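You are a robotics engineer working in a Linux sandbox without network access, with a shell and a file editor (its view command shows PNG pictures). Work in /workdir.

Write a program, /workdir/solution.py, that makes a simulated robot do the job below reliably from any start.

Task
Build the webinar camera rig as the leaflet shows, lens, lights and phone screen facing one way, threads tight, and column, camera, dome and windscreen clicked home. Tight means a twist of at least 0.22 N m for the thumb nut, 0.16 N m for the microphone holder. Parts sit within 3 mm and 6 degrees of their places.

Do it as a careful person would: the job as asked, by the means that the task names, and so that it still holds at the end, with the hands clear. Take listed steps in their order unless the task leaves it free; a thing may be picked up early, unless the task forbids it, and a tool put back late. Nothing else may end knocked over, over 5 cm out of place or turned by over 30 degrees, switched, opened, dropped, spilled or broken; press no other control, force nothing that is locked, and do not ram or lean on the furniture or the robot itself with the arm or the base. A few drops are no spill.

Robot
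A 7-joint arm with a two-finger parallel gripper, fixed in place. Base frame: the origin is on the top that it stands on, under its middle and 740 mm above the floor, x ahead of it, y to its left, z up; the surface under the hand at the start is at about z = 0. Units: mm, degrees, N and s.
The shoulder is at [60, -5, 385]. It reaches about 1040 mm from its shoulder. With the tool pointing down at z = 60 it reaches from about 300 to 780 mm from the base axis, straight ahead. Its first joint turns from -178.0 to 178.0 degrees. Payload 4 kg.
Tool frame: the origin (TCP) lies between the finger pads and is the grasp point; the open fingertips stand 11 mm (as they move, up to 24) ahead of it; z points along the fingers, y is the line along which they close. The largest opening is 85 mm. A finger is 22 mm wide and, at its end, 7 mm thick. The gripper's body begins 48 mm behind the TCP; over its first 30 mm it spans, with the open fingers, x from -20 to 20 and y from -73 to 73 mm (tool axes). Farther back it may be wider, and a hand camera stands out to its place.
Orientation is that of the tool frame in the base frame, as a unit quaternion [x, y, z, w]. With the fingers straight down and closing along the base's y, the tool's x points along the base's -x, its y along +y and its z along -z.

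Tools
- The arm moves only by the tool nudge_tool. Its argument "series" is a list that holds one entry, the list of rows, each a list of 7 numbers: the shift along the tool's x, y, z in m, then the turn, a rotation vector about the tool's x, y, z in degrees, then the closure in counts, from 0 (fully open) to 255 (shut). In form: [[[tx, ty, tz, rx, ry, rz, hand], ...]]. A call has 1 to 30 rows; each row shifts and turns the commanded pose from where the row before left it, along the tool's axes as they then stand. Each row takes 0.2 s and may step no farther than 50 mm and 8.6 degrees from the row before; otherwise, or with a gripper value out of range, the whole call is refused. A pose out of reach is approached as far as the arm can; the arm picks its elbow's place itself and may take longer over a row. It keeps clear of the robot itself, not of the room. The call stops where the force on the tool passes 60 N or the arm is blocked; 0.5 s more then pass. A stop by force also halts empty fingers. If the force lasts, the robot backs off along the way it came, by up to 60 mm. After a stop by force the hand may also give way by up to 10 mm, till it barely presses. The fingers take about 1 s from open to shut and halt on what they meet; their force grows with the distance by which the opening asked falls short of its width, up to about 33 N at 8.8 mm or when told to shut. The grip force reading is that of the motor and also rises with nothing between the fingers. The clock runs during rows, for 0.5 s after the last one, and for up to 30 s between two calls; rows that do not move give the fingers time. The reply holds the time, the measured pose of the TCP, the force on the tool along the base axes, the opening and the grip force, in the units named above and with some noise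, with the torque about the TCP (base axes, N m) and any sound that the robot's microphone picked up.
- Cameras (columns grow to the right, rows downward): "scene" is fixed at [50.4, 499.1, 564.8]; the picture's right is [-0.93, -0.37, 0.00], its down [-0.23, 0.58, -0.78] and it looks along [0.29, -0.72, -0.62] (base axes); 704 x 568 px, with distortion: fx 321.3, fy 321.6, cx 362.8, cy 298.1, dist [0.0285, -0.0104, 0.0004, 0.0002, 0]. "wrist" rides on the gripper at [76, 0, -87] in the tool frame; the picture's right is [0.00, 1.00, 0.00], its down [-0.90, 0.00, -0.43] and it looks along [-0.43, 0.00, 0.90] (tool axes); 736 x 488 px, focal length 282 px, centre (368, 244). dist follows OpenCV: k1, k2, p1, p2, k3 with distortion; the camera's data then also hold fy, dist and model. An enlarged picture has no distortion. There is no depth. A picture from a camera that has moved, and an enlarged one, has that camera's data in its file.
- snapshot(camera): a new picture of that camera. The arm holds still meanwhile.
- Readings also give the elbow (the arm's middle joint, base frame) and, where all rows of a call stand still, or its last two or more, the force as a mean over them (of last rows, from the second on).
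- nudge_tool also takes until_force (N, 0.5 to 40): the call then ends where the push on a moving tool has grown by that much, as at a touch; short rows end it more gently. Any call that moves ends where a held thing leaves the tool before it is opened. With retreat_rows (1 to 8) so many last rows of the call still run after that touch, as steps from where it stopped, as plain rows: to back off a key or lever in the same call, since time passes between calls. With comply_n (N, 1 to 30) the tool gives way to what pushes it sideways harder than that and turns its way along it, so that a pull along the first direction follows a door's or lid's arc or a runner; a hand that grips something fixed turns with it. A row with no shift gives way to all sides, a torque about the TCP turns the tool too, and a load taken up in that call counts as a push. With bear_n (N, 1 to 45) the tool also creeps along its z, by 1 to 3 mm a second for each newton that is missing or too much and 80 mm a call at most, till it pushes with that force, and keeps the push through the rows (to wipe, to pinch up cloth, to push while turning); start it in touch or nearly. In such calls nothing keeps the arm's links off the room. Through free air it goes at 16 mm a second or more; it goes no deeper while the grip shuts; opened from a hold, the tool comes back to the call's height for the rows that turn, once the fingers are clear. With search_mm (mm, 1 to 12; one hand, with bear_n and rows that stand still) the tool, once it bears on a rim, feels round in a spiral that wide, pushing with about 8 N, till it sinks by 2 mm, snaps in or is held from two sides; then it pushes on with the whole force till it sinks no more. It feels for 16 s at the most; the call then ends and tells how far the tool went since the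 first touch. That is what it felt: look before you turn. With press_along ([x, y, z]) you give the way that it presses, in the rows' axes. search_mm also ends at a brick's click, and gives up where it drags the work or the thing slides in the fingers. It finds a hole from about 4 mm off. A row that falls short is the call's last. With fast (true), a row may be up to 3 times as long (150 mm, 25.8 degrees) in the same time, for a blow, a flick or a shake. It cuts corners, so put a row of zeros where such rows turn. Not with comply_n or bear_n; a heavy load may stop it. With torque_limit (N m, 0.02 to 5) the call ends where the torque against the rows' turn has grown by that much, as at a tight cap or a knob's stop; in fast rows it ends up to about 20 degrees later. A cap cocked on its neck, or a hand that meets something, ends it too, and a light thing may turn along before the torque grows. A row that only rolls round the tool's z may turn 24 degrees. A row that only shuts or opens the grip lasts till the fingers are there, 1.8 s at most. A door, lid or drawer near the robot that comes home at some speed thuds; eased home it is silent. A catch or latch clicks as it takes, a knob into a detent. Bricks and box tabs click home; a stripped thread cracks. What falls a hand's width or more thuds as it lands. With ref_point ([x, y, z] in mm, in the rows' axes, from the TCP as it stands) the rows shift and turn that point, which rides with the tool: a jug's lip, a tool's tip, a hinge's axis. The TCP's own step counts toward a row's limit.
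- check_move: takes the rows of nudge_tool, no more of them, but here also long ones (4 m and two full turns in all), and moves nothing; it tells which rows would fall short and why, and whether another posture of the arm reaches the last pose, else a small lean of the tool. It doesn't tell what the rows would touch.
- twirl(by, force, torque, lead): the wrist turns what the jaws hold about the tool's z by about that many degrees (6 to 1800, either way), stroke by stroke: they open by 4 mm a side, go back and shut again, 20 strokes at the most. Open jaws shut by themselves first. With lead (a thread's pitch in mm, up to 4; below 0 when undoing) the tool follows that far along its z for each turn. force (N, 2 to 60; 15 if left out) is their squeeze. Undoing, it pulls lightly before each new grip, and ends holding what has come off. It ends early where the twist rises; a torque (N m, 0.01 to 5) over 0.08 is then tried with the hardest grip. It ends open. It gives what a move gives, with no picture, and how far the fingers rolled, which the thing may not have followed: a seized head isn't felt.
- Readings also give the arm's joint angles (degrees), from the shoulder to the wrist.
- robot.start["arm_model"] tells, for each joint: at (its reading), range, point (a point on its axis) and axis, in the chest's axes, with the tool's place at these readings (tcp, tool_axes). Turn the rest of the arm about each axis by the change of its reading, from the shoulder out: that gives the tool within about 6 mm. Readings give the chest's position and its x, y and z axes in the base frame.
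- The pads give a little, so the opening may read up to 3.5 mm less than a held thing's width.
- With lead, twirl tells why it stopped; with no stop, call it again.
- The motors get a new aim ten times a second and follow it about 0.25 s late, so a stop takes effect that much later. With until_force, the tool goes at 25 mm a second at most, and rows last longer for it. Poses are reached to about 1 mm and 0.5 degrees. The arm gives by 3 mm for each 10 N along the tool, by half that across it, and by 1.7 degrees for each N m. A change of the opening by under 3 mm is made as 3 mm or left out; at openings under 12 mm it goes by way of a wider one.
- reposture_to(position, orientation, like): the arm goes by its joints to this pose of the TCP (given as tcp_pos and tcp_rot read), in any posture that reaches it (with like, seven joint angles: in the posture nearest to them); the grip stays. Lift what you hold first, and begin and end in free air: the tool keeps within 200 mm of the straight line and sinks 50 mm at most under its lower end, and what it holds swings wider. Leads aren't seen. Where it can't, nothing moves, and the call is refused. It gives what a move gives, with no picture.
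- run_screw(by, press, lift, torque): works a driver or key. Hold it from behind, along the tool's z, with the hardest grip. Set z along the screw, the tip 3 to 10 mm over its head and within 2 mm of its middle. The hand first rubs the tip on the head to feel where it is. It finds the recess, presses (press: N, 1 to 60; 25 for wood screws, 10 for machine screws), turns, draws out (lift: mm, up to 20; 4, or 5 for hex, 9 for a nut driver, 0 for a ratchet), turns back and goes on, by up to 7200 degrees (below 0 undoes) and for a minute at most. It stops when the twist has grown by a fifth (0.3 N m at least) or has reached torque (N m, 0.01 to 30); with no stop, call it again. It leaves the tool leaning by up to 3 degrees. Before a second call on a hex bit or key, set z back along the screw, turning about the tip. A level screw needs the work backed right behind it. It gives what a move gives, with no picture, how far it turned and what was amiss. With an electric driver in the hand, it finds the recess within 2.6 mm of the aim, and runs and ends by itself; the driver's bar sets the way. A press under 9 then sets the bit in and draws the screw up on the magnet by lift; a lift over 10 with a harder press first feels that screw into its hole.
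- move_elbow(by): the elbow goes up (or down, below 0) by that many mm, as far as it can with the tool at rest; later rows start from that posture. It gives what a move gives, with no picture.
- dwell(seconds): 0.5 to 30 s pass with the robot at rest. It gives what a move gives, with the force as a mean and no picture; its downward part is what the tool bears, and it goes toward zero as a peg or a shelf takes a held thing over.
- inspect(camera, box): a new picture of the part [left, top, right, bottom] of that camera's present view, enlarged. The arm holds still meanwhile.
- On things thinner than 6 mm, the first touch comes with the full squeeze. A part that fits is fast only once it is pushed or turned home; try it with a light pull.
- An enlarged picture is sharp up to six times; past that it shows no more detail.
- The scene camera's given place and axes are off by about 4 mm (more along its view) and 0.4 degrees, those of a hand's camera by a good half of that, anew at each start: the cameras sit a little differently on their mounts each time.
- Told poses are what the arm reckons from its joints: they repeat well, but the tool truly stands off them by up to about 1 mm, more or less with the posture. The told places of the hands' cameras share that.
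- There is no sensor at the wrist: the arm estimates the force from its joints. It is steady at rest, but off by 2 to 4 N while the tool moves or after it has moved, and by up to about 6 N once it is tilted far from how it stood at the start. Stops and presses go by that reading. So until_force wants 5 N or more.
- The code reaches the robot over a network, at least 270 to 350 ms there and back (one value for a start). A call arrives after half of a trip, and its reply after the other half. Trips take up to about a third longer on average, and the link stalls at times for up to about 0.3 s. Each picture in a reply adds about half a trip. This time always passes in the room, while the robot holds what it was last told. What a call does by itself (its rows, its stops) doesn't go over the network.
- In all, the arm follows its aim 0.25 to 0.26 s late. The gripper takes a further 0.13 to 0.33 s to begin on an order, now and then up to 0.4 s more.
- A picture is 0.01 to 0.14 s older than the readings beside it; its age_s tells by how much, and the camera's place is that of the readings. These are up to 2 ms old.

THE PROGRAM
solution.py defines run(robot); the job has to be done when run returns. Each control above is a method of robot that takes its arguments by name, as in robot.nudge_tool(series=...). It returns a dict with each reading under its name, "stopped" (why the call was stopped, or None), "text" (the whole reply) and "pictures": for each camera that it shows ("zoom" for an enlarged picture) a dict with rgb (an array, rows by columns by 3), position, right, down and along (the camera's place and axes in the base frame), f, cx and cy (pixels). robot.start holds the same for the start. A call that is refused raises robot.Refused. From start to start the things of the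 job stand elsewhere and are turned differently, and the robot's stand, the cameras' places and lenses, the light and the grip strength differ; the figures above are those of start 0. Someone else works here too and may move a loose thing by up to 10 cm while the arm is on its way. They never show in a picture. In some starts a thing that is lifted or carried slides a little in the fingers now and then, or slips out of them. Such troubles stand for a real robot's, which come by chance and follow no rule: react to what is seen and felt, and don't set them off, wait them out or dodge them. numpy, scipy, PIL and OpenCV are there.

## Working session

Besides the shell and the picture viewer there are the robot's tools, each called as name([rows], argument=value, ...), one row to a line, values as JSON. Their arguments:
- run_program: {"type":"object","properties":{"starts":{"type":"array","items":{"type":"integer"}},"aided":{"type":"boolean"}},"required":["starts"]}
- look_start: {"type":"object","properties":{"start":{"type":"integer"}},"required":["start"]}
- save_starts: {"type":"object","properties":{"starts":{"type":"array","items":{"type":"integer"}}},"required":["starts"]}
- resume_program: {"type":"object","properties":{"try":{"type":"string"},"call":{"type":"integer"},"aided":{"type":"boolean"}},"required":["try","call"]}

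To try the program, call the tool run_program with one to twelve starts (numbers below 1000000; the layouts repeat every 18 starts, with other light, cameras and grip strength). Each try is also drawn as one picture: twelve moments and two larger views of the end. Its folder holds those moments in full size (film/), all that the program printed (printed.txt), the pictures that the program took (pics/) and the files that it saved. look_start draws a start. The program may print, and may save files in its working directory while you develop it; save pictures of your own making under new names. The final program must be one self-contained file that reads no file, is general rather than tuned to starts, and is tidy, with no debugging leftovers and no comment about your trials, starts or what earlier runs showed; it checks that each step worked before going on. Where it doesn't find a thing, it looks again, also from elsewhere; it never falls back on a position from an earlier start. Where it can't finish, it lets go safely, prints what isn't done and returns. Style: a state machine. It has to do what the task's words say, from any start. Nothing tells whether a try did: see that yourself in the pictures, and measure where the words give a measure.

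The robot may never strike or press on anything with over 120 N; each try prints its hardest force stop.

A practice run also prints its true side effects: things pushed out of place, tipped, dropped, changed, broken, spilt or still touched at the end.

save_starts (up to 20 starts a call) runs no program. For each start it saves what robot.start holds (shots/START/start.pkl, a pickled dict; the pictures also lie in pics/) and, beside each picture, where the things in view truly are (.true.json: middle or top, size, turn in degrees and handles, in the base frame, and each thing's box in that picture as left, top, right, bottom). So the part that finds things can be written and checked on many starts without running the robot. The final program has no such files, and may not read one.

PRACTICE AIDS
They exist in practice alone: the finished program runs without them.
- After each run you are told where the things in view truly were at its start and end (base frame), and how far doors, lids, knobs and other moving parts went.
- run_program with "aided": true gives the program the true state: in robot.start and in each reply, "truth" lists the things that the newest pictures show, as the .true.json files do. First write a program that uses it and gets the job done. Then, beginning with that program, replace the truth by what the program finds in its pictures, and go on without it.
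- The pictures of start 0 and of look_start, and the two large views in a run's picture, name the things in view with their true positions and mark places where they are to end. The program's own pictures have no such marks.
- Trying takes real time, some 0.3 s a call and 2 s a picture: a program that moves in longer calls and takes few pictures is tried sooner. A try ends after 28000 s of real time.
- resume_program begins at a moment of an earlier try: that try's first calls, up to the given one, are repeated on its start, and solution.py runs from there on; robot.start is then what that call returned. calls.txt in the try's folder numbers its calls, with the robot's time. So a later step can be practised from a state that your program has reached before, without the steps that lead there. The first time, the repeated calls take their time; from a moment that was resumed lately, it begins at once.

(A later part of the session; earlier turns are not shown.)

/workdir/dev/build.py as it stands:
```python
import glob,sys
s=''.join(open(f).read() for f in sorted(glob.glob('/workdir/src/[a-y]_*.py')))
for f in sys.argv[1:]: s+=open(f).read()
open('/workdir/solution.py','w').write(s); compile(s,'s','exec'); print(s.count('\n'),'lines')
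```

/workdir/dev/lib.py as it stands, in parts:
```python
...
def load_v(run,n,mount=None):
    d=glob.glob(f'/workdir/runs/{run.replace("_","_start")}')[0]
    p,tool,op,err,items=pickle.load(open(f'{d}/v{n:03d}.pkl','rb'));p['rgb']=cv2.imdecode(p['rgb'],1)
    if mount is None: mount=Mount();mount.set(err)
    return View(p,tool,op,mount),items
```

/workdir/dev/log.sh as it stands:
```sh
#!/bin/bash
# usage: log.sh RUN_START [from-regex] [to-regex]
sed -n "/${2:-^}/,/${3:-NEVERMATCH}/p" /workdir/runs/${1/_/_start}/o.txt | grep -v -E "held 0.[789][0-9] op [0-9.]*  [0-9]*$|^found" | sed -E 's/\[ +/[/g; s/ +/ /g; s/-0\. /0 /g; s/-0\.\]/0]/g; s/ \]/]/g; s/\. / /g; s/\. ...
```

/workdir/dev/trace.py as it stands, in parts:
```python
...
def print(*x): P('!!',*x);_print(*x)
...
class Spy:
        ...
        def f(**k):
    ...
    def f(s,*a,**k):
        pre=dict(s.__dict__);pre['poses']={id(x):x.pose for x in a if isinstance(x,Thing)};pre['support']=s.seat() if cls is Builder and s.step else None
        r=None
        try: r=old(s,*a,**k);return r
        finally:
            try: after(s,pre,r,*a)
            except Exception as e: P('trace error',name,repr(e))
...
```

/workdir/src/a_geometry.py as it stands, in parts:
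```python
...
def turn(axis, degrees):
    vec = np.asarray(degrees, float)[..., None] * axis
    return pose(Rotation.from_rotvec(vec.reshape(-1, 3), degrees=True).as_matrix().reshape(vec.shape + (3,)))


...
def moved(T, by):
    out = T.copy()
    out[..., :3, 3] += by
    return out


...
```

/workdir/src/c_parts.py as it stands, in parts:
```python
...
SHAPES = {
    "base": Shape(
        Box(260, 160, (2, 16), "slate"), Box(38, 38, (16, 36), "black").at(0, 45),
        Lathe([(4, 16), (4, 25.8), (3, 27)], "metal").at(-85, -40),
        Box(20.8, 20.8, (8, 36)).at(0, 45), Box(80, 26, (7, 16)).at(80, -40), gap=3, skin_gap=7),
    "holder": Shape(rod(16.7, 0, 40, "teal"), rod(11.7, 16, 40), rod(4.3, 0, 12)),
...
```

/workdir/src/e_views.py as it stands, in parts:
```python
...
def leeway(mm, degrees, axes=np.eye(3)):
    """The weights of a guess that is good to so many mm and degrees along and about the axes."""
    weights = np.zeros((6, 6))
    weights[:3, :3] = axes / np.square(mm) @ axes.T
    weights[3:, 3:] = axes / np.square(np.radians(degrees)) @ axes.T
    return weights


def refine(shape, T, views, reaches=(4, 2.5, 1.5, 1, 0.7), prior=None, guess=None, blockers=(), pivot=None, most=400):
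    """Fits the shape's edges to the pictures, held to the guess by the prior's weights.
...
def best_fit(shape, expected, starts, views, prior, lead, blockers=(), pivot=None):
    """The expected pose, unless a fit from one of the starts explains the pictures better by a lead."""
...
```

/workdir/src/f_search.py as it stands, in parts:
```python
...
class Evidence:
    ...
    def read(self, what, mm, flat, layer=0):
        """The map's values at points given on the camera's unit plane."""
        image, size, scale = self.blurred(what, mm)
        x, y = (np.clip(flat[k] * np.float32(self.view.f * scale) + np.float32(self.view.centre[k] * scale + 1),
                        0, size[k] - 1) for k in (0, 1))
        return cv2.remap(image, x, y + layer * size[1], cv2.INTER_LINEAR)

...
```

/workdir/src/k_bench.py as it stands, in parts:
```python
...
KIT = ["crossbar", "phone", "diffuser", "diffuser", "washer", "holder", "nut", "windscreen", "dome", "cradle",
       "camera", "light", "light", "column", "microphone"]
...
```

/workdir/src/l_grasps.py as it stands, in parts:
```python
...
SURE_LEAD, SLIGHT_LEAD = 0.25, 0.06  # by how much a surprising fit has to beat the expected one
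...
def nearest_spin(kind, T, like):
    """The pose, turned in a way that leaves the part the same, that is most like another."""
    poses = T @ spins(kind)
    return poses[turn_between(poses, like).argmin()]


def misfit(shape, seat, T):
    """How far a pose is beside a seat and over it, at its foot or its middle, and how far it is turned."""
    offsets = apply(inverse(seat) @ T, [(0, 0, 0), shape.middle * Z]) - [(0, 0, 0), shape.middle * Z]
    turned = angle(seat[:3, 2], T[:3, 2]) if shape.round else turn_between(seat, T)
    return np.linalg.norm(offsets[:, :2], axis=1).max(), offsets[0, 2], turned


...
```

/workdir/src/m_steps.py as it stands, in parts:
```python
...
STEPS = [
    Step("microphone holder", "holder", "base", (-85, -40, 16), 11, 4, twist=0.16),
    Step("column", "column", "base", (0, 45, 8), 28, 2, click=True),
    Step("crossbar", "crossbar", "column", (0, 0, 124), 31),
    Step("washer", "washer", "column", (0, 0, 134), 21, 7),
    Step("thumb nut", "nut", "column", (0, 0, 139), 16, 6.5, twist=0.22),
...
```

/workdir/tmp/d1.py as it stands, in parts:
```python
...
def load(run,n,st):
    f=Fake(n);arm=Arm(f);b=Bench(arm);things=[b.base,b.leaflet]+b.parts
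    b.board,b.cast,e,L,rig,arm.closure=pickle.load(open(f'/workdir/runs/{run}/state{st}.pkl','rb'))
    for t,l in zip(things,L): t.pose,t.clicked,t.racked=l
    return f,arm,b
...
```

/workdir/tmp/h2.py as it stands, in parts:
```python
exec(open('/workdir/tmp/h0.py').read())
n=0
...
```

```bash
cd /workdir && cat > tmp/m3.py <<'E'
exec(open('/workdir/tmp/h0.py').read())
R=os.environ.get('R','017')
for r in sys.argv[1].split(','):
    run=R+'_'+r;d=f'/workdir/runs/{R}_start{r}'
    last=max(glob.glob(d+'/state*.pkl'),key=lambda f:int(f.split('state')[-1][:-4]));board,cast,e,L,rig,_=pickle.load(open(last,'rb'))
    kinds=['base','leaflet']+KIT
    names=sorted(os.path.basename(f)[1:-4] for f in glob.glob(d+'/v*_seat_*.jpg'));groups=[]
    for nm in names:
        n,what,kind=nm.split('_');n=int(n)
        if groups and groups[-1][1][-1]==n-1: groups[-1][1].append(n)
        else: groups.append((kind,[n]))
    out=[]
    for kind,g in groups:
        V=[load_v(run,n) for n in g];T=V[0][1][0][1];views=[v for v,_ in V];sh=SHAPES[kind]
        goals={'base':L[0][0]}
        for s in STEPS: goals[s.name]=L[rig[s.name]][0] if s.name in rig else goals[s.on]@s.place
        step=min((s for s in STEPS if s.kind==kind),key=lambda s:np.linalg.norm((goals[s.name]-T)[:3,3]))
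        seat=nearest_spin(kind,goals[step.on]@step.place,T)
        others=[(SHAPES['base'],goals['base'])]+[(SHAPES[s.kind],goals[s.name]) for s in STEPS[:STEPS.index(step)]]
        prior,foot=leeway([1.5,1.5,3],3),np.zeros(3)
        starts=[moved(seat,h*Z) for h in np.arange(4,step.depth+3,4)]
        if sh.radius>60: starts+=[seat@turn(a,dg) for a in (X,Y) for dg in (3.5,-3.5)]
        seated=refine(sh,seat,views,(2.5,1.5,1,.7),prior,blockers=others,pivot=foot)
        F,m=best_fit(sh,seated,starts,views,prior,SLIGHT_LEAD,others,foot)
        a,b=np.array(misfit(sh,seat,T)),np.array(misfit(sh,seat,F))
        out.append(f'{kind[:4]}{g[0]}'+('*' if F is not seated else '')+f' {m:.2f} {b.round(1)}'+(f'<-{a.round(1)}' if np.abs(a-b).max()>1.5 else ''))
    print(r,' | '.join(out),flush=True)
E
(OMP_NUM_THREADS=1 timeout 560 python3 tmp/m3.py 36,37,38 > tmp/o1.txt 2>&1 & OMP_NUM_THREADS=1 timeout 560 python3 tmp/m3.py 39,40,41 > tmp/o2.txt 2>&1; wait); cat tmp/o1.txt tmp/o2.txt | sed -E 's/ +/ /g; s/\[ /[/g; s/ \]/]/g'
```

```text
36 hold11 0.65 [0.5 1.7 0.3]<-[0.4 6.2 0.3] | colu25 0.76 [1.8 0.8 1.1] | cros30 0.83 [0.4 1.7 0.5] | wash40 0.88 [0.9 1.5 0.6] | nut47 0.63 [1. 1.6 1.]<-[1. 8.1 1.1] | came60 0.75 [1. -0.7 0.4] | dome72 0.80 [0.8 1.3 0.6] | ligh81 0.72 [0.7 -0.9 0.7] | ligh99 0.78 [1.5 0.9 0.9] | diff104 0.89 [0.4 0.6 0.3]
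37 hold6 0.69 [1.8 1. 0.5]<-[1.7 5. 0.4] | colu18 0.65 [0.9 0.3 0.6] | cros30 0.86 [1.4 1.1 1.1] | wash36 0.87 [0.7 1.2 1.1] | nut43 0.61 [0.7 0.8 1.4]<-[0.7 9. 0.8] | came53 0.74 [0.6 1.1 0.5] | dome62 0.72 [0.4 0.4 1.1] | ligh76 0.69 [1.1 0.9 2.2] | ligh102* 0.48 [1.6 10. 1.]<-[1.8 3.3 0.8] | ligh111 0.77 [0.7 0.1 0.3] | diff129* 0.50 [3.6 43.8 0.7]<-[4.3 1. 3.1]
38 hold12 0.25 [0.3 0.3 0.2]<-[11.1 4.5 0.2] | colu27* 0.47 [6. 2.1 5.1]<-[10.6 0.4 1.4] | cros32 0.35 [0.3 0. 1.1]<-[9.7 2.5 0.8] | wash37* 0.20 [0.4 21.4 5.]<-[10.1 1.7 0.4] | nut44* 0.19 [0.2 17.1 0.4]<-[10.2 9.8 0.5] | came53 0.29 [1.6 1. 1.5]<-[9.8 0.6 0.7] | dome66 0.28 [1.1 -0.5 2.6]<-[10.2 0.1 0.3] | ligh74* 0.33 [0.6 7.5 0.5]<-[10.3 1.4 1.2] | ligh87 0.37 [1.2 0.2 1.1]<-[10. 0.4 0.9] | diff93* 0.61 [1.4 14. 3.5]<-[9.5 -0.4 1.7] | diff106 0.56 [0.7 1.1 0.7]
39 hold6 0.76 [0.3 1.9 0.2]<-[0.4 4.8 0.4] | colu16 0.72 [1.1 0.2 0.4] | cros21 0.86 [0.6 2. 0.3] | wash26 0.90 [1.1 1.6 0.9] | nut33 0.65 [0.4 1.1 1.2]<-[0.3 8.8 0.6] | came42 0.73 [0.9 0.4 0.1] | dome49 0.79 [0.3 0.1 0.3] | ligh61 0.57 [0.7 0.1 0.3]<-[1.3 9.8 1.1] | ligh76 0.77 [0.9 -0.6 0.6] | diff100 0.88 [1.2 -0. 0.8]<-[1.8 -1.6 3.2]
40 hold8 0.67 [0.6 0.3 0.5]<-[0.7 4.3 0.7] | colu19 0.72 [2. 0.2 0.9] | cros25 0.82 [0.8 1.4 0.9] | wash31 0.86 [1.1 1.6 1.2] | nut38 0.65 [1. 1.4 0.9]<-[1.6 8.4 0.3] | came47 0.72 [1.5 -0.3 1.] | dome55 0.75 [2.1 -0.8 2.1]<-[1.3 -1.6 0.4] | ligh62 0.44 [0.7 -0.6 0.6]<-[2.4 1.6 1.9] | ligh86 0.24 [0.2 0.3 0.4]<-[8.9 0.2 0.9] | ligh107 0.61 [0.6 0.8 1.9]<-[1.2 -0.9 1.9] | diff112* 0.46 [2.9 4.3 4.4]<-[2.2 -0.3 1.] | diff117 0.82 [0.6 0.7 1.5] | crad171 0.89 [1.5 -0.1 1.] | micr179 0.81 [1. -0.3 1.] | phon201* 0.80 [3.9 -0.2 4.4]<-[1.9 21.1 0.9]
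41 hold18 0.65 [1. 2. 0.5]<-[1.2 5.6 0.4] | colu33 0.73 [1.5 0.4 0.4] | cros43 0.78 [0.4 1.3 0.5] | wash48 0.91 [1.5 1.5 0.2] | nut55 0.64 [0.6 1.4 0.2]<-[0.6 8.6 0.3] | came65 0.75 [0.7 1.6 0.5] | dome72 0.79 [0.4 0.5 0.5] | ligh80 0.70 [1.6 1.4 0.9] | ligh93 0.71 [0.6 1. 2.9]<-[2.3 0.7 1.9] | diff100 0.66 [1.6 -0.5 3.] | diff131* 0.70 [1.3 2.1 1.1]<-[3.5 9.9 1.9]
```

```bash
cd /workdir && grep -h "^==" runs/017_start*/o.txt | sed -E 's/.*MB //' | sort -n | tail -2; python3 dev/build.py dev/trace.py && python3 -m pyflakes solution.py 2>/dev/null | head; rm -rf tmp/src_018; cp -r src tmp/src_018; python3 -c "
import ast,builtins
s=open('/workdir/solution.py').read();ast.parse(s);exec(compile(s.split('# ---- practice-only')[0],'s','exec'),{});print('ok')"
```

```text
477
477
2829 lines
ok
```

run_program(starts=[42,43,44,45,46,47])

```text
start 42: the program ran to its end; ended at 1671 s after 712 calls; force stops 0; side effects: none; picture: runs/018_start42/film.png
truly, at the start (base frame, mm): crossbar middle [390.0, 457.0, 29.0], turned 180.0 degrees; thick washer middle [580.0, 460.0, 19.0], turned 180.0 degrees; video light middle [219.0, 386.0, 29.0], turned -105.0 degrees; diffuser middle [180.0, 465.0, 41.0], turned 180.0 degrees; video light middle [107.0, 394.0, 27.0], turned 96.0 degrees; diffuser middle [70.0, 465.0, 41.0], turned 180.0 degrees; pencil microphone middle [523.0, 139.0, 25.0], turned 125.0 degrees; phone cradle middle [-32.0, 362.0, 23.0], turned 12.0 degrees; pink phone middle [70.0, 260.0, 75.0], turned 180.0 degrees; square column middle [666.0, 500.0, 21.0], turned 102.0 degrees; thumb nut middle [811.0, 439.0, 10.0], turned -55.0 degrees; small camera middle [658.0, 206.0, 36.0], turned 121.0 degrees; signal dome middle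 [578.0, 324.0, 17.0], turned -119.0 degrees; microphone holder middle [700.0, 333.0, 28.0], turned -32.0 degrees; foam windscreen middle [757.0, 254.0, 29.0], turned 38.0 degrees; rig leaflet middle [455.0, 8.0, 133.0], turned -174.0 degrees
truly, at the end (base frame, mm): crossbar middle [390.0, 285.0, 149.0], turned -179.0 degrees; video light middle [505.0, 257.0, 178.0], turned -180.0 degrees; diffuser middle [505.0, 261.0, 197.0], turned 0.0 degrees; video light middle [275.0, 254.0, 178.0], turned -178.0 degrees; diffuser middle [275.0, 259.0, 197.0], turned -178.0 degrees; pencil microphone middle [475.0, 340.0, 84.0], turned 142.0 degrees; phone cradle middle [310.0, 339.0, 32.0], turned 0.0 degrees; pink phone middle [311.0, 339.0, 91.0], turned -180.0 degrees; square column middle [390.0, 255.0, 90.0], turned 0.0 degrees; thumb nut middle [390.0, 255.0, 164.0], turned -152.0 degrees; small camera middle [389.0, 321.0, 169.0], turned -179.0 degrees; signal dome middle [389.0, 313.0, 202.0], turned 131.0 degrees; microphone holder middle [475.0, 340.0, 44.0], turned -157.0 degrees; foam windscreen middle [761.0, 252.0, 29.0], turned 39.0 degrees; rig leaflet middle [455.0, 7.0, 133.0], turned -174.0 degrees
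cradle: no clear way with the part
windscreen: the fingers closed to 17.7 mm
windscreen: the fingers closed to 17.7 mm
windscreen: the fingers closed to 17.7 mm
windscreen: the fingers closed to 17.7 mm
windscreen: the fingers closed to 18.0 mm
windscreen: the fingers closed to 18.0 mm
windscreen: the fingers closed to 18.9 mm
windscreen: the fingers closed to 17.7 mm
windscreen: the fingers closed to 17.2 mm
windscreen: the fingers closed to 17.7 mm
windscreen: the fingers closed to 17.2 mm
windscreen: the fingers closed to 17.2 mm
Not done: windscreen

start 43: the program ran to its end; ended at 1640 s after 712 calls; force stops 0; side effects: none; picture: runs/018_start43/film.png
truly, at the start (base frame, mm): crossbar middle [578.0, -139.0, 29.0], turned 45.0 degrees; thick washer middle [445.0, -276.0, 19.0], turned 45.0 degrees; video light middle [806.0, 221.0, 19.0], turned -134.0 degrees; diffuser middle [732.0, 4.0, 41.0], turned 45.0 degrees; video light middle [753.0, 116.0, 33.0], turned -45.0 degrees; diffuser middle [810.0, 81.0, 41.0], turned 45.0 degrees; pencil microphone middle [242.0, -242.0, 52.0], turned 43.0 degrees; phone cradle middle [588.0, 124.0, 25.0], turned 61.0 degrees; pink phone middle [665.0, 226.0, 75.0], turned 45.0 degrees; square column middle [352.0, -149.0, 23.0], turned 130.0 degrees; thumb nut middle [260.0, -339.0, 17.0], turned -179.0 degrees; small camera middle [198.0, -142.0, 36.0], turned -15.0 degrees; signal dome middle [331.0, -405.0, 17.0], turned 49.0 degrees; microphone holder middle [268.0, -88.0, 28.0], turned -162.0 degrees; foam windscreen middle [386.0, -252.0, 29.0], turned 147.0 degrees; rig leaflet middle [314.0, 198.0, 133.0], turned 36.0 degrees
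truly, at the end (base frame, mm): crossbar middle [456.0, -18.0, 149.0], turned 44.0 degrees; thick washer middle [435.0, 4.0, 153.0], turned 24.0 degrees; video light middle [518.0, 84.0, 178.0], turned 44.0 degrees; diffuser middle [356.0, -80.0, 197.0], turned 44.0 degrees; video light middle [352.0, -76.0, 178.0], turned 44.0 degrees; diffuser middle [521.0, 80.0, 197.0], turned -136.0 degrees; pencil microphone middle [435.0, -117.0, 84.0], turned -50.0 degrees; phone cradle middle [552.0, 0.0, 32.0], turned 45.0 degrees; pink phone middle [553.0, -3.0, 91.0], turned 45.0 degrees; square column middle [435.0, 4.0, 90.0], turned -135.0 degrees; thumb nut middle [435.0, 4.0, 164.0], turned 112.0 degrees; small camera middle [480.0, -43.0, 169.0], turned 44.0 degrees; signal dome middle [475.0, -38.0, 202.0], turned -47.0 degrees; microphone holder middle [435.0, -117.0, 44.0], turned -133.0 degrees; foam windscreen middle [384.0, -249.0, 29.0], turned 130.0 degrees; rig leaflet middle [314.0, 198.0, 133.0], turned 36.0 degrees
right light: the part has left the fingers
right light: the part has slipped out
windscreen: the fingers closed to 18.7 mm
windscreen: the fingers closed to 17.6 mm
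windscreen: the fingers closed to 18.0 mm
windscreen: the fingers closed to 17.2 mm
windscreen: the fingers closed to 17.6 mm
windscreen: the fingers closed to 17.6 mm
windscreen: the fingers closed to 18.0 mm
windscreen: the fingers closed to 18.0 mm
windscreen: the fingers closed to 17.2 mm
windscreen: the fingers closed to 17.6 mm
windscreen: the fingers closed to 18.0 mm
windscreen: the fingers closed to 17.2 mm
Not done: windscreen

start 44: the program ran to its end; ended at 1658 s after 699 calls; force stops 0; side effects: none; picture: runs/018_start44/film.png
truly, at the start (base frame, mm): crossbar middle [507.0, 310.0, 29.0], turned 90.0 degrees; thick washer middle [510.0, 120.0, 19.0], turned 90.0 degrees; video light middle [573.0, 519.0, 18.0], turned 72.0 degrees; diffuser middle [515.0, 520.0, 41.0], turned 90.0 degrees; video light middle [360.0, 619.0, 20.0], turned 103.0 degrees; diffuser middle [515.0, 630.0, 41.0], turned 90.0 degrees; pencil microphone middle [237.0, 248.0, 52.0], turned 151.0 degrees; phone cradle middle [420.0, 730.0, 23.0], turned 29.0 degrees; pink phone middle [310.0, 630.0, 75.0], turned 90.0 degrees; square column middle [479.0, -5.0, 24.0], turned -29.0 degrees; thumb nut middle [339.0, 21.0, 17.0], turned -23.0 degrees; small camera middle [224.0, 25.0, 28.0], turned 108.0 degrees; signal dome middle [405.0, -54.0, 17.0], turned -132.0 degrees; microphone holder middle [349.0, 97.0, 28.0], turned 136.0 degrees; foam windscreen middle [572.0, -71.0, 25.0], turned -84.0 degrees; rig parts board middle [395.0, 310.0, 15.0], turned 90.0 degrees
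truly, at the end (base frame, mm): crossbar middle [335.0, 310.0, 149.0], turned 90.0 degrees; thick washer middle [305.0, 310.0, 153.0], turned -105.0 degrees; video light middle [305.0, 195.0, 178.0], turned 90.0 degrees; diffuser middle [310.0, 194.0, 197.0], turned 90.0 degrees; video light middle [306.0, 425.0, 178.0], turned 89.0 degrees; diffuser middle [311.0, 425.0, 197.0], turned -91.0 degrees; pencil microphone middle [391.0, 224.0, 84.0], turned -40.0 degrees; phone cradle middle [390.0, 390.0, 32.0], turned -90.0 degrees; pink phone middle [391.0, 391.0, 91.0], turned 90.0 degrees; square column middle [305.0, 310.0, 90.0], turned -90.0 degrees; thumb nut middle [305.0, 310.0, 164.0], turned -25.0 degrees; small camera middle [370.0, 310.0, 169.0], turned 90.0 degrees; signal dome middle [363.0, 310.0, 202.0], turned -24.0 degrees; microphone holder middle [390.0, 225.0, 44.0], turned 136.0 degrees; foam windscreen middle [571.0, -76.0, 25.0], turned -67.0 degrees; rig parts board middle [395.0, 310.0, 15.0], turned 90.0 degrees
windscreen: the fingers closed to 17.1 mm
windscreen: the fingers closed to 17.1 mm
windscreen: the fingers closed to 17.1 mm
windscreen: the fingers closed to 17.5 mm
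windscreen: the fingers closed to 16.7 mm
windscreen: the fingers closed to 16.7 mm
windscreen: the fingers closed to 17.5 mm
windscreen: the fingers closed to 17.1 mm
windscreen: the fingers closed to 17.1 mm
windscreen: the fingers closed to 17.5 mm
windscreen: the fingers closed to 17.5 mm
windscreen: the fingers closed to 16.7 mm
Not done: windscreen

start 45: the program ran to its end; ended at 1786 s after 722 calls; force stops 0; side effects: none; picture: runs/018_start45/film.png
truly, at the start (base frame, mm): crossbar middle [390.0, 507.0, 29.0], turned 180.0 degrees; thick washer middle [580.0, 510.0, 19.0], turned 180.0 degrees; video light middle [-28.0, 421.0, 17.0], turned 40.0 degrees; diffuser middle [180.0, 515.0, 41.0], turned 180.0 degrees; video light middle [133.0, 371.0, 20.0], turned 158.0 degrees; diffuser middle [70.0, 515.0, 41.0], turned 180.0 degrees; pencil microphone middle [487.0, 237.0, 52.0], turned -11.0 degrees; phone cradle middle [180.0, 310.0, 25.0], turned 180.0 degrees; pink phone middle [70.0, 310.0, 75.0], turned 180.0 degrees; square column middle [687.0, 359.0, 23.0], turned -16.0 degrees; thumb nut middle [761.0, 454.0, 17.0], turned -53.0 degrees; small camera middle [587.0, 390.0, 36.0], turned 131.0 degrees; signal dome middle [841.0, 318.0, 9.0], turned 53.0 degrees; microphone holder middle [719.0, 238.0, 28.0], turned 159.0 degrees; foam windscreen middle [742.0, 542.0, 29.0], turned 63.0 degrees; rig leaflet middle [425.0, 57.0, 133.0], turned -178.0 degrees
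truly, at the end (base frame, mm): crossbar middle [391.0, 335.0, 149.0], turned 179.0 degrees; thick washer middle [391.0, 305.0, 153.0], turned -122.0 degrees; video light middle [276.0, 306.0, 178.0], turned -180.0 degrees; diffuser middle [507.0, 309.0, 197.0], turned -1.0 degrees; video light middle [506.0, 304.0, 178.0], turned 179.0 degrees; diffuser middle [276.0, 311.0, 197.0], turned 0.0 degrees; pencil microphone middle [476.0, 390.0, 84.0], turned 149.0 degrees; phone cradle middle [310.0, 390.0, 32.0], turned 180.0 degrees; pink phone middle [311.0, 390.0, 91.0], turned 180.0 degrees; square column middle [390.0, 305.0, 90.0], turned 180.0 degrees; thumb nut middle [390.0, 305.0, 164.0], turned 125.0 degrees; small camera middle [391.0, 371.0, 169.0], turned 180.0 degrees; signal dome middle [391.0, 363.0, 202.0], turned -65.0 degrees; microphone holder middle [475.0, 390.0, 44.0], turned 144.0 degrees; foam windscreen middle [749.0, 550.0, 29.0], turned 48.0 degrees; rig leaflet middle [425.0, 57.0, 133.0], turned -178.0 degrees
column: the part has left the fingers
column: the part has slipped out
right light: the part has left the fingers
right light: the part has slipped out
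windscreen: the fingers closed to 17.0 mm
windscreen: the fingers closed to 17.8 mm
windscreen: the fingers closed to 17.0 mm
windscreen: the fingers closed to 17.8 mm
windscreen: the fingers closed to 17.8 mm
windscreen: the fingers closed to 17.0 mm
windscreen: the fingers closed to 17.8 mm
windscreen: the fingers closed to 17.8 mm
windscreen: no clear way to the part
windscreen: the fingers closed to 17.8 mm
windscreen: the fingers closed to 17.0 mm
windscreen: the fingers closed to 17.8 mm
Not done: windscreen

start 46: the program ran to its end; ended at 1994 s after 728 calls; force stops 0; side effects: none; picture: runs/018_start46/film.png
truly, at the start (base frame, mm): crossbar middle [390.0, 507.0, 29.0], turned 180.0 degrees; thick washer middle [580.0, 510.0, 19.0], turned 180.0 degrees; video light middle [162.0, 573.0, 18.0], turned -171.0 degrees; diffuser middle [180.0, 515.0, 41.0], turned 180.0 degrees; video light middle [74.0, 357.0, 20.0], turned 150.0 degrees; diffuser middle [70.0, 515.0, 41.0], turned 180.0 degrees; pencil microphone middle [641.0, 321.0, 52.0], turned 131.0 degrees; phone cradle middle [190.0, 353.0, 25.0], turned 18.0 degrees; pink phone middle [70.0, 310.0, 75.0], turned 180.0 degrees; square column middle [575.0, 452.0, 27.0], turned 120.0 degrees; thumb nut middle [711.0, 397.0, 17.0], turned 69.0 degrees; small camera middle [647.0, 549.0, 36.0], turned -57.0 degrees; signal dome middle [560.0, 317.0, 17.0], turned -30.0 degrees; microphone holder middle [700.0, 269.0, 28.0], turned 94.0 degrees; foam windscreen middle [837.0, 312.0, 18.0], turned 93.0 degrees; rig base middle [390.0, 350.0, 26.0], turned 180.0 degrees
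truly, at the end (base frame, mm): crossbar middle [391.0, 335.0, 149.0], turned 179.0 degrees; thick washer middle [390.0, 306.0, 153.0], turned -32.0 degrees; video light middle [275.0, 307.0, 178.0], turned 180.0 degrees; diffuser middle [506.0, 309.0, 197.0], turned -1.0 degrees; video light middle [506.0, 304.0, 178.0], turned 179.0 degrees; diffuser middle [276.0, 311.0, 197.0], turned 0.0 degrees; pencil microphone middle [475.0, 390.0, 84.0], turned -79.0 degrees; phone cradle middle [310.0, 390.0, 32.0], turned 0.0 degrees; pink phone middle [310.0, 390.0, 91.0], turned -180.0 degrees; square column middle [390.0, 305.0, 90.0], turned 90.0 degrees; thumb nut middle [390.0, 305.0, 164.0], turned 45.0 degrees; small camera middle [392.0, 371.0, 169.0], turned 179.0 degrees; signal dome middle [392.0, 363.0, 202.0], turned -169.0 degrees; microphone holder middle [475.0, 390.0, 44.0], turned -174.0 degrees; foam windscreen middle [842.0, 312.0, 18.0], turned 95.0 degrees; rig base middle [390.0, 350.0, 26.0], turned -180.0 degrees
thumb nut: the part has moved
windscreen: the fingers closed to 17.3 mm
windscreen: the fingers closed to 17.3 mm
windscreen: the fingers closed to 16.0 mm
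windscreen: the fingers closed to 17.3 mm
windscreen: the fingers closed to 16.0 mm
windscreen: the fingers closed to 17.3 mm
windscreen: the fingers closed to 16.3 mm
windscreen: the fingers closed to 17.6 mm
windscreen: the fingers closed to 17.6 mm
windscreen: the fingers closed to 17.3 mm
windscreen: the fingers closed to 17.3 mm
windscreen: the fingers closed to 17.3 mm
Not done: windscreen

start 47: the program ran to its end; ended at 1832 s after 723 calls; force stops 0; side effects: none; picture: runs/018_start47/film.png
truly, at the start (base frame, mm): crossbar middle [340.0, 507.0, 29.0], turned 180.0 degrees; thick washer middle [530.0, 510.0, 19.0], turned 180.0 degrees; video light middle [-81.0, 461.0, 18.0], turned 10.0 degrees; diffuser middle [130.0, 515.0, 41.0], turned 180.0 degrees; video light middle [-12.0, 392.0, 20.0], turned -2.0 degrees; diffuser middle [20.0, 515.0, 41.0], turned 180.0 degrees; pencil microphone middle [587.0, 271.0, 52.0], turned -61.0 degrees; phone cradle middle [140.0, 331.0, 25.0], turned -15.0 degrees; pink phone middle [20.0, 310.0, 75.0], turned 180.0 degrees; square column middle [645.0, 450.0, 23.0], turned 148.0 degrees; thumb nut middle [571.0, 570.0, 10.0], turned -55.0 degrees; small camera middle [655.0, 369.0, 36.0], turned -151.0 degrees; signal dome middle [694.0, 207.0, 9.0], turned -170.0 degrees; microphone holder middle [702.0, 281.0, 28.0], turned 94.0 degrees; foam windscreen middle [786.0, 484.0, 18.0], turned -92.0 degrees; rig leaflet middle [354.0, 68.0, 133.0], turned -169.0 degrees
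truly, at the end (base frame, mm): crossbar middle [340.0, 335.0, 149.0], turned -179.0 degrees; thick washer middle [340.0, 306.0, 153.0], turned 102.0 degrees; video light middle [225.0, 303.0, 178.0], turned -180.0 degrees; diffuser middle [455.0, 311.0, 197.0], turned -2.0 degrees; video light middle [455.0, 306.0, 178.0], turned 178.0 degrees; diffuser middle [226.0, 308.0, 197.0], turned -180.0 degrees; pencil microphone middle [425.0, 391.0, 84.0], turned 85.0 degrees; phone cradle middle [260.0, 391.0, 32.0], turned 0.0 degrees; pink phone middle [260.0, 391.0, 91.0], turned -180.0 degrees; square column middle [340.0, 305.0, 90.0], turned 1.0 degrees; thumb nut middle [340.0, 305.0, 164.0], turned 172.0 degrees; small camera middle [339.0, 370.0, 169.0], turned -179.0 degrees; signal dome middle [339.0, 363.0, 202.0], turned 27.0 degrees; microphone holder middle [425.0, 390.0, 44.0], turned -37.0 degrees; foam windscreen middle [781.0, 412.0, 18.0], turned -105.0 degrees; rig leaflet middle [354.0, 68.0, 133.0], turned -169.0 degrees
right light: no clear way to the part
phone: the part sits 3.5 mm aside, -0.8 mm high and 3.6 degrees askew
windscreen: the fingers closed to 16.0 mm
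windscreen: the fingers closed to 17.2 mm
windscreen: the fingers closed to 16.0 mm
windscreen: the fingers closed to 17.2 mm
windscreen: the fingers closed to 16.8 mm
windscreen: the fingers closed to 16.4 mm
windscreen: the fingers closed to 16.4 mm
windscreen: the hand met something on its way in
windscreen: the fingers closed to 17.2 mm
windscreen: the fingers closed to 16.4 mm
windscreen: the fingers closed to 16.8 mm
windscreen: the fingers closed to 16.8 mm
Not done: windscreen
```

```bash
cd /workdir; for s in 42 43 44 45 46 47; do echo "--- $s"; grep "^==" runs/018_start$s/o.txt | tail -1 | sed -E 's/ +/ /g' | cut -c1-130; W=150 dev/log.sh 018_$s "^" "== windscreen" | grep -E "SLID|NOT IN|!!|LEAFLET|held 0.[0-4]|seat False|look_for|confirm False|SANK|gave up|spiral" ; done
```

```text
--- 42
== windscreen call 551 base [0. 0. 0.][0. 0. 0.] t 1352.30 cpu 330 real 2971 MB 437
 held SLID 0.63 op 20.10 [0.8 1.1 -2.1][9.3 -0.7 0] 15
 held SLID 0.81 op 62.10 [0 0 -0.9][0 0.6 -0.1] 90
 held 0.43 op 24.00 97
!! cradle: no clear way with the part
 held 0.44 op 24.00 98
 held SLID 0.46 op 24.00 [2.5 0 2.8][-0.2 0.7 0.1] 99
 held SLID 0.78 op 66.00 [2.7 -0.2 2.8][-0.8 -0.3 -0.6] 118
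!! windscreen: the fingers closed to 17.7 mm
!! windscreen: the fingers closed to 17.7 mm
!! windscreen: the fingers closed to 17.7 mm
!! windscreen: the fingers closed to 17.7 mm
!! windscreen: the fingers closed to 18.0 mm
!! windscreen: the fingers closed to 18.0 mm
!! windscreen: the fingers closed to 18.9 mm
!! windscreen: the fingers closed to 17.7 mm
!! windscreen: the fingers closed to 17.2 mm
!! windscreen: the fingers closed to 17.7 mm
!! windscreen: the fingers closed to 17.2 mm
!! windscreen: the fingers closed to 17.2 mm
!! Not done: windscreen
--- 43
== windscreen call 551 base [0. 0. 0.][0. 0. 0.] t 1334.20 cpu 222 real 2811 MB 441
 held SLID 0.76 op 20.00 [-0.5 -0.2 7.7][1.7 3 -0.1] 15
 held SLID 0.82 op 29.90 [2 0.2 4.7][-0.3 4.8 -0.1] 22
 #243 [9 3.5] t=751 h=1.5 F=[0.0 1.0 1.0] row 8: SANK went: [-1.6 -0.6 -6.9]
 held SLID 0.82 op 56.10 [0.8 0.2 1.3][0 -3.4 0] 61
!! right light: the part has left the fingers
!! right light: the part has slipped out
 look_for light 0.72 [-118 -107 19] tilt 89
 held SLID 0.87 op 62.00 [0.6 -0.1 2.8][0.2 -2.4 -0.1] 93
!! windscreen: the fingers closed to 18.7 mm
!! windscreen: the fingers closed to 17.6 mm
!! windscreen: the fingers closed to 18.0 mm
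!! windscreen: the fingers closed to 17.2 mm
!! windscreen: the fingers closed to 17.6 mm
!! windscreen: the fingers closed to 17.6 mm
!! windscreen: the fingers closed to 18.0 mm
!! windscreen: the fingers closed to 18.0 mm
!! windscreen: the fingers closed to 17.2 mm
!! windscreen: the fingers closed to 17.6 mm
!! windscreen: the fingers closed to 18.0 mm
!! windscreen: the fingers closed to 17.2 mm
!! Not done: windscreen
--- 44
== windscreen call 534 base [0. 0. 0.][0. 0. 0.] t 1359.50 cpu 309 real 2665 MB 429
 held SLID 0.92 op 30.00 [-0.9 0 0.7][-0.2 -0.2 0.1] 20
 #475 [9 3.5] t=1265 h=-0.4 F=[0.3 1.5 1.0] row 8: SANK went: [-1.7 -0.6 -8.9]
 held 0.45 op 22.00 107
 held 0.44 op 22.00 108
!! windscreen: the fingers closed to 17.1 mm
!! windscreen: the fingers closed to 17.1 mm
!! windscreen: the fingers closed to 17.1 mm
!! windscreen: the fingers closed to 17.5 mm
!! windscreen: the fingers closed to 16.7 mm
!! windscreen: the fingers closed to 16.7 mm
!! windscreen: the fingers closed to 17.5 mm
!! windscreen: the fingers closed to 17.1 mm
!! windscreen: the fingers closed to 17.1 mm
!! windscreen: the fingers closed to 17.5 mm
!! windscreen: the fingers closed to 17.5 mm
!! windscreen: the fingers closed to 16.7 mm
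!! Not done: windscreen
--- 45
== windscreen call 571 base [0. 0. 0.][0. 0. 0.] t 1456.40 cpu 389 real 3146 MB 439
!! column: the part has left the fingers
!! column: the part has slipped out
 look_for column 0.61 [-295 34 23] tilt 87
 held SLID 0.79 op 27.40 [-0.6 0 -1.7][0.1 0.1 0] 30
!! right light: the part has left the fingers
!! right light: the part has slipped out
 look_for light 0.70 [-90 -129 26] tilt 90
!! windscreen: the fingers closed to 17.0 mm
!! windscreen: the fingers closed to 17.8 mm
!! windscreen: the fingers closed to 17.0 mm
!! windscreen: the fingers closed to 17.8 mm
!! windscreen: the fingers closed to 17.8 mm
!! windscreen: the fingers closed to 17.0 mm
!! windscreen: the fingers closed to 17.8 mm
!! windscreen: the fingers closed to 17.8 mm
!! windscreen: no clear way to the part
!! windscreen: the fingers closed to 17.8 mm
!! windscreen: the fingers closed to 17.0 mm
!! windscreen: the fingers closed to 17.8 mm
!! Not done: windscreen
--- 46
== windscreen call 561 base [0. 0. 0.][0. 0. 0.] t 1352.20 cpu 260 real 2855 MB 445
 confirm False 0.14 [0 0 0][0 0 0] 41
!! thumb nut: the part has moved
 held SLID 0.75 op 22.10 [0.5 -0.4 -1.5][-0.5 0.4 0.1] 115
!! windscreen: the fingers closed to 17.3 mm
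!! windscreen: the fingers closed to 17.3 mm
!! windscreen: the fingers closed to 16.0 mm
!! windscreen: the fingers closed to 17.3 mm
!! windscreen: the fingers closed to 16.0 mm
!! windscreen: the fingers closed to 17.3 mm
!! windscreen: the fingers closed to 16.3 mm
!! windscreen: the fingers closed to 17.6 mm
!! windscreen: the fingers closed to 17.6 mm
!! windscreen: the fingers closed to 17.3 mm
!! windscreen: the fingers closed to 17.3 mm
!! windscreen: the fingers closed to 17.3 mm
!! Not done: windscreen
--- 47
== windscreen call 562 base [0. 0. 0.][0. 0. 0.] t 1289.30 cpu 166 real 2505 MB 453
 held 0.39 op 17.60 [-0.8 -0.3 -0.7][0 0.7 0.4] 54
 #273 [9 3.5] t=794 h=2.1 F=[-0.7 -1.9 0.5] row 8: SANK went: [-1.2 0.6 -4.5]
 held 0.37 op 17.60 55
!! right light: no clear way to the part
 held SLID 0.82 op 62.00 93
!! phone: the part sits 3.5 mm aside -0.8 mm high and 3.6 degrees askew
!! windscreen: the fingers closed to 16.0 mm
!! windscreen: the fingers closed to 17.2 mm
!! windscreen: the fingers closed to 16.0 mm
!! windscreen: the fingers closed to 17.2 mm
!! windscreen: the fingers closed to 16.8 mm
!! windscreen: the fingers closed to 16.4 mm
!! windscreen: the fingers closed to 16.4 mm
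!! windscreen: the hand met something on its way in
!! windscreen: the fingers closed to 17.2 mm
!! windscreen: the fingers closed to 16.4 mm
!! windscreen: the fingers closed to 16.8 mm
!! windscreen: the fingers closed to 16.8 mm
!! Not done: windscreen
```

```bash
cd /workdir; ls; ls src dev; wc -l src/*; cat src/m_steps.py
```

```text
data
dev
pics
runs
shots
solution.py
src
start0
tmp
dev:
base0.py
build.py
collect.py
ed.py
kin0.py
lib.py
log.sh
show.py
t_collect.py
t_settle.py
t_survey.py
trace.py

src:
a_geometry.py
b_solids.py
c_parts.py
d_hand.py
e_views.py
f_search.py
g_arm.py
h_room.py
i_motion.py
j_finding.py
k_bench.py
l_grasps.py
m_steps.py
n_builder.py
   100 src/a_geometry.py
   254 src/b_solids.py
    62 src/c_parts.py
    52 src/d_hand.py
   307 src/e_views.py
   180 src/f_search.py
    96 src/g_arm.py
    73 src/h_room.py
   355 src/i_motion.py
   177 src/j_finding.py
   254 src/k_bench.py
   407 src/l_grasps.py
    34 src/m_steps.py
   378 src/n_builder.py
  2729 total
# ------------------------------------------------------ the leaflet's steps

class Step:
    """A part goes on another at a place in that one's frame, the last `depth` mm of its way down in contact.

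    When it is in, but not yet clicked, screwed or let go, it stands `rest` mm over its place.
    """

    def __init__(self, name, kind, on, place, depth, rest=0, click=False, twist=None):
        self.name, self.kind, self.on, self.place = name, kind, on, shift(*place)
        self.depth, self.rest, self.click, self.twist = depth, rest, click, twist


STEPS = [
    Step("microphone holder", "holder", "base", (-85, -40, 16), 11, 4, twist=0.16),
    Step("column", "column", "base", (0, 45, 8), 28, 2, click=True),
    Step("crossbar", "crossbar", "column", (0, 0, 124), 31),
    Step("washer", "washer", "column", (0, 0, 134), 21, 7),
    Step("thumb nut", "nut", "column", (0, 0, 139), 16, 6.5, twist=0.22),
    Step("camera", "camera", "crossbar", (0, -58, 1), 9, 2, click=True),
    Step("dome", "dome", "camera", (0, 0, 49), 7, 1.5, click=True),
    Step("left light", "light", "crossbar", (-115, 0, 1), 17),
    Step("right light", "light", "crossbar", (115, 0, 1), 17),
    Step("left diffuser", "diffuser", "left light", (0, -4.8, 23), 50),
    Step("right diffuser", "diffuser", "right light", (0, -4.8, 23), 50),
    Step("cradle", "cradle", "base", (80, -40, 7), 9),
    Step("microphone", "microphone", "microphone holder", (0, 0, 16), 24),
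    Step("phone", "phone", "cradle", (0, 0, 9), 25),
    Step("windscreen", "windscreen", "microphone", (0, 0, 62), 26, 2, click=True),
]
THREAD_PITCH = 1.25
CLICK_PUSH, PLAIN_PUSH = 32, 9
```

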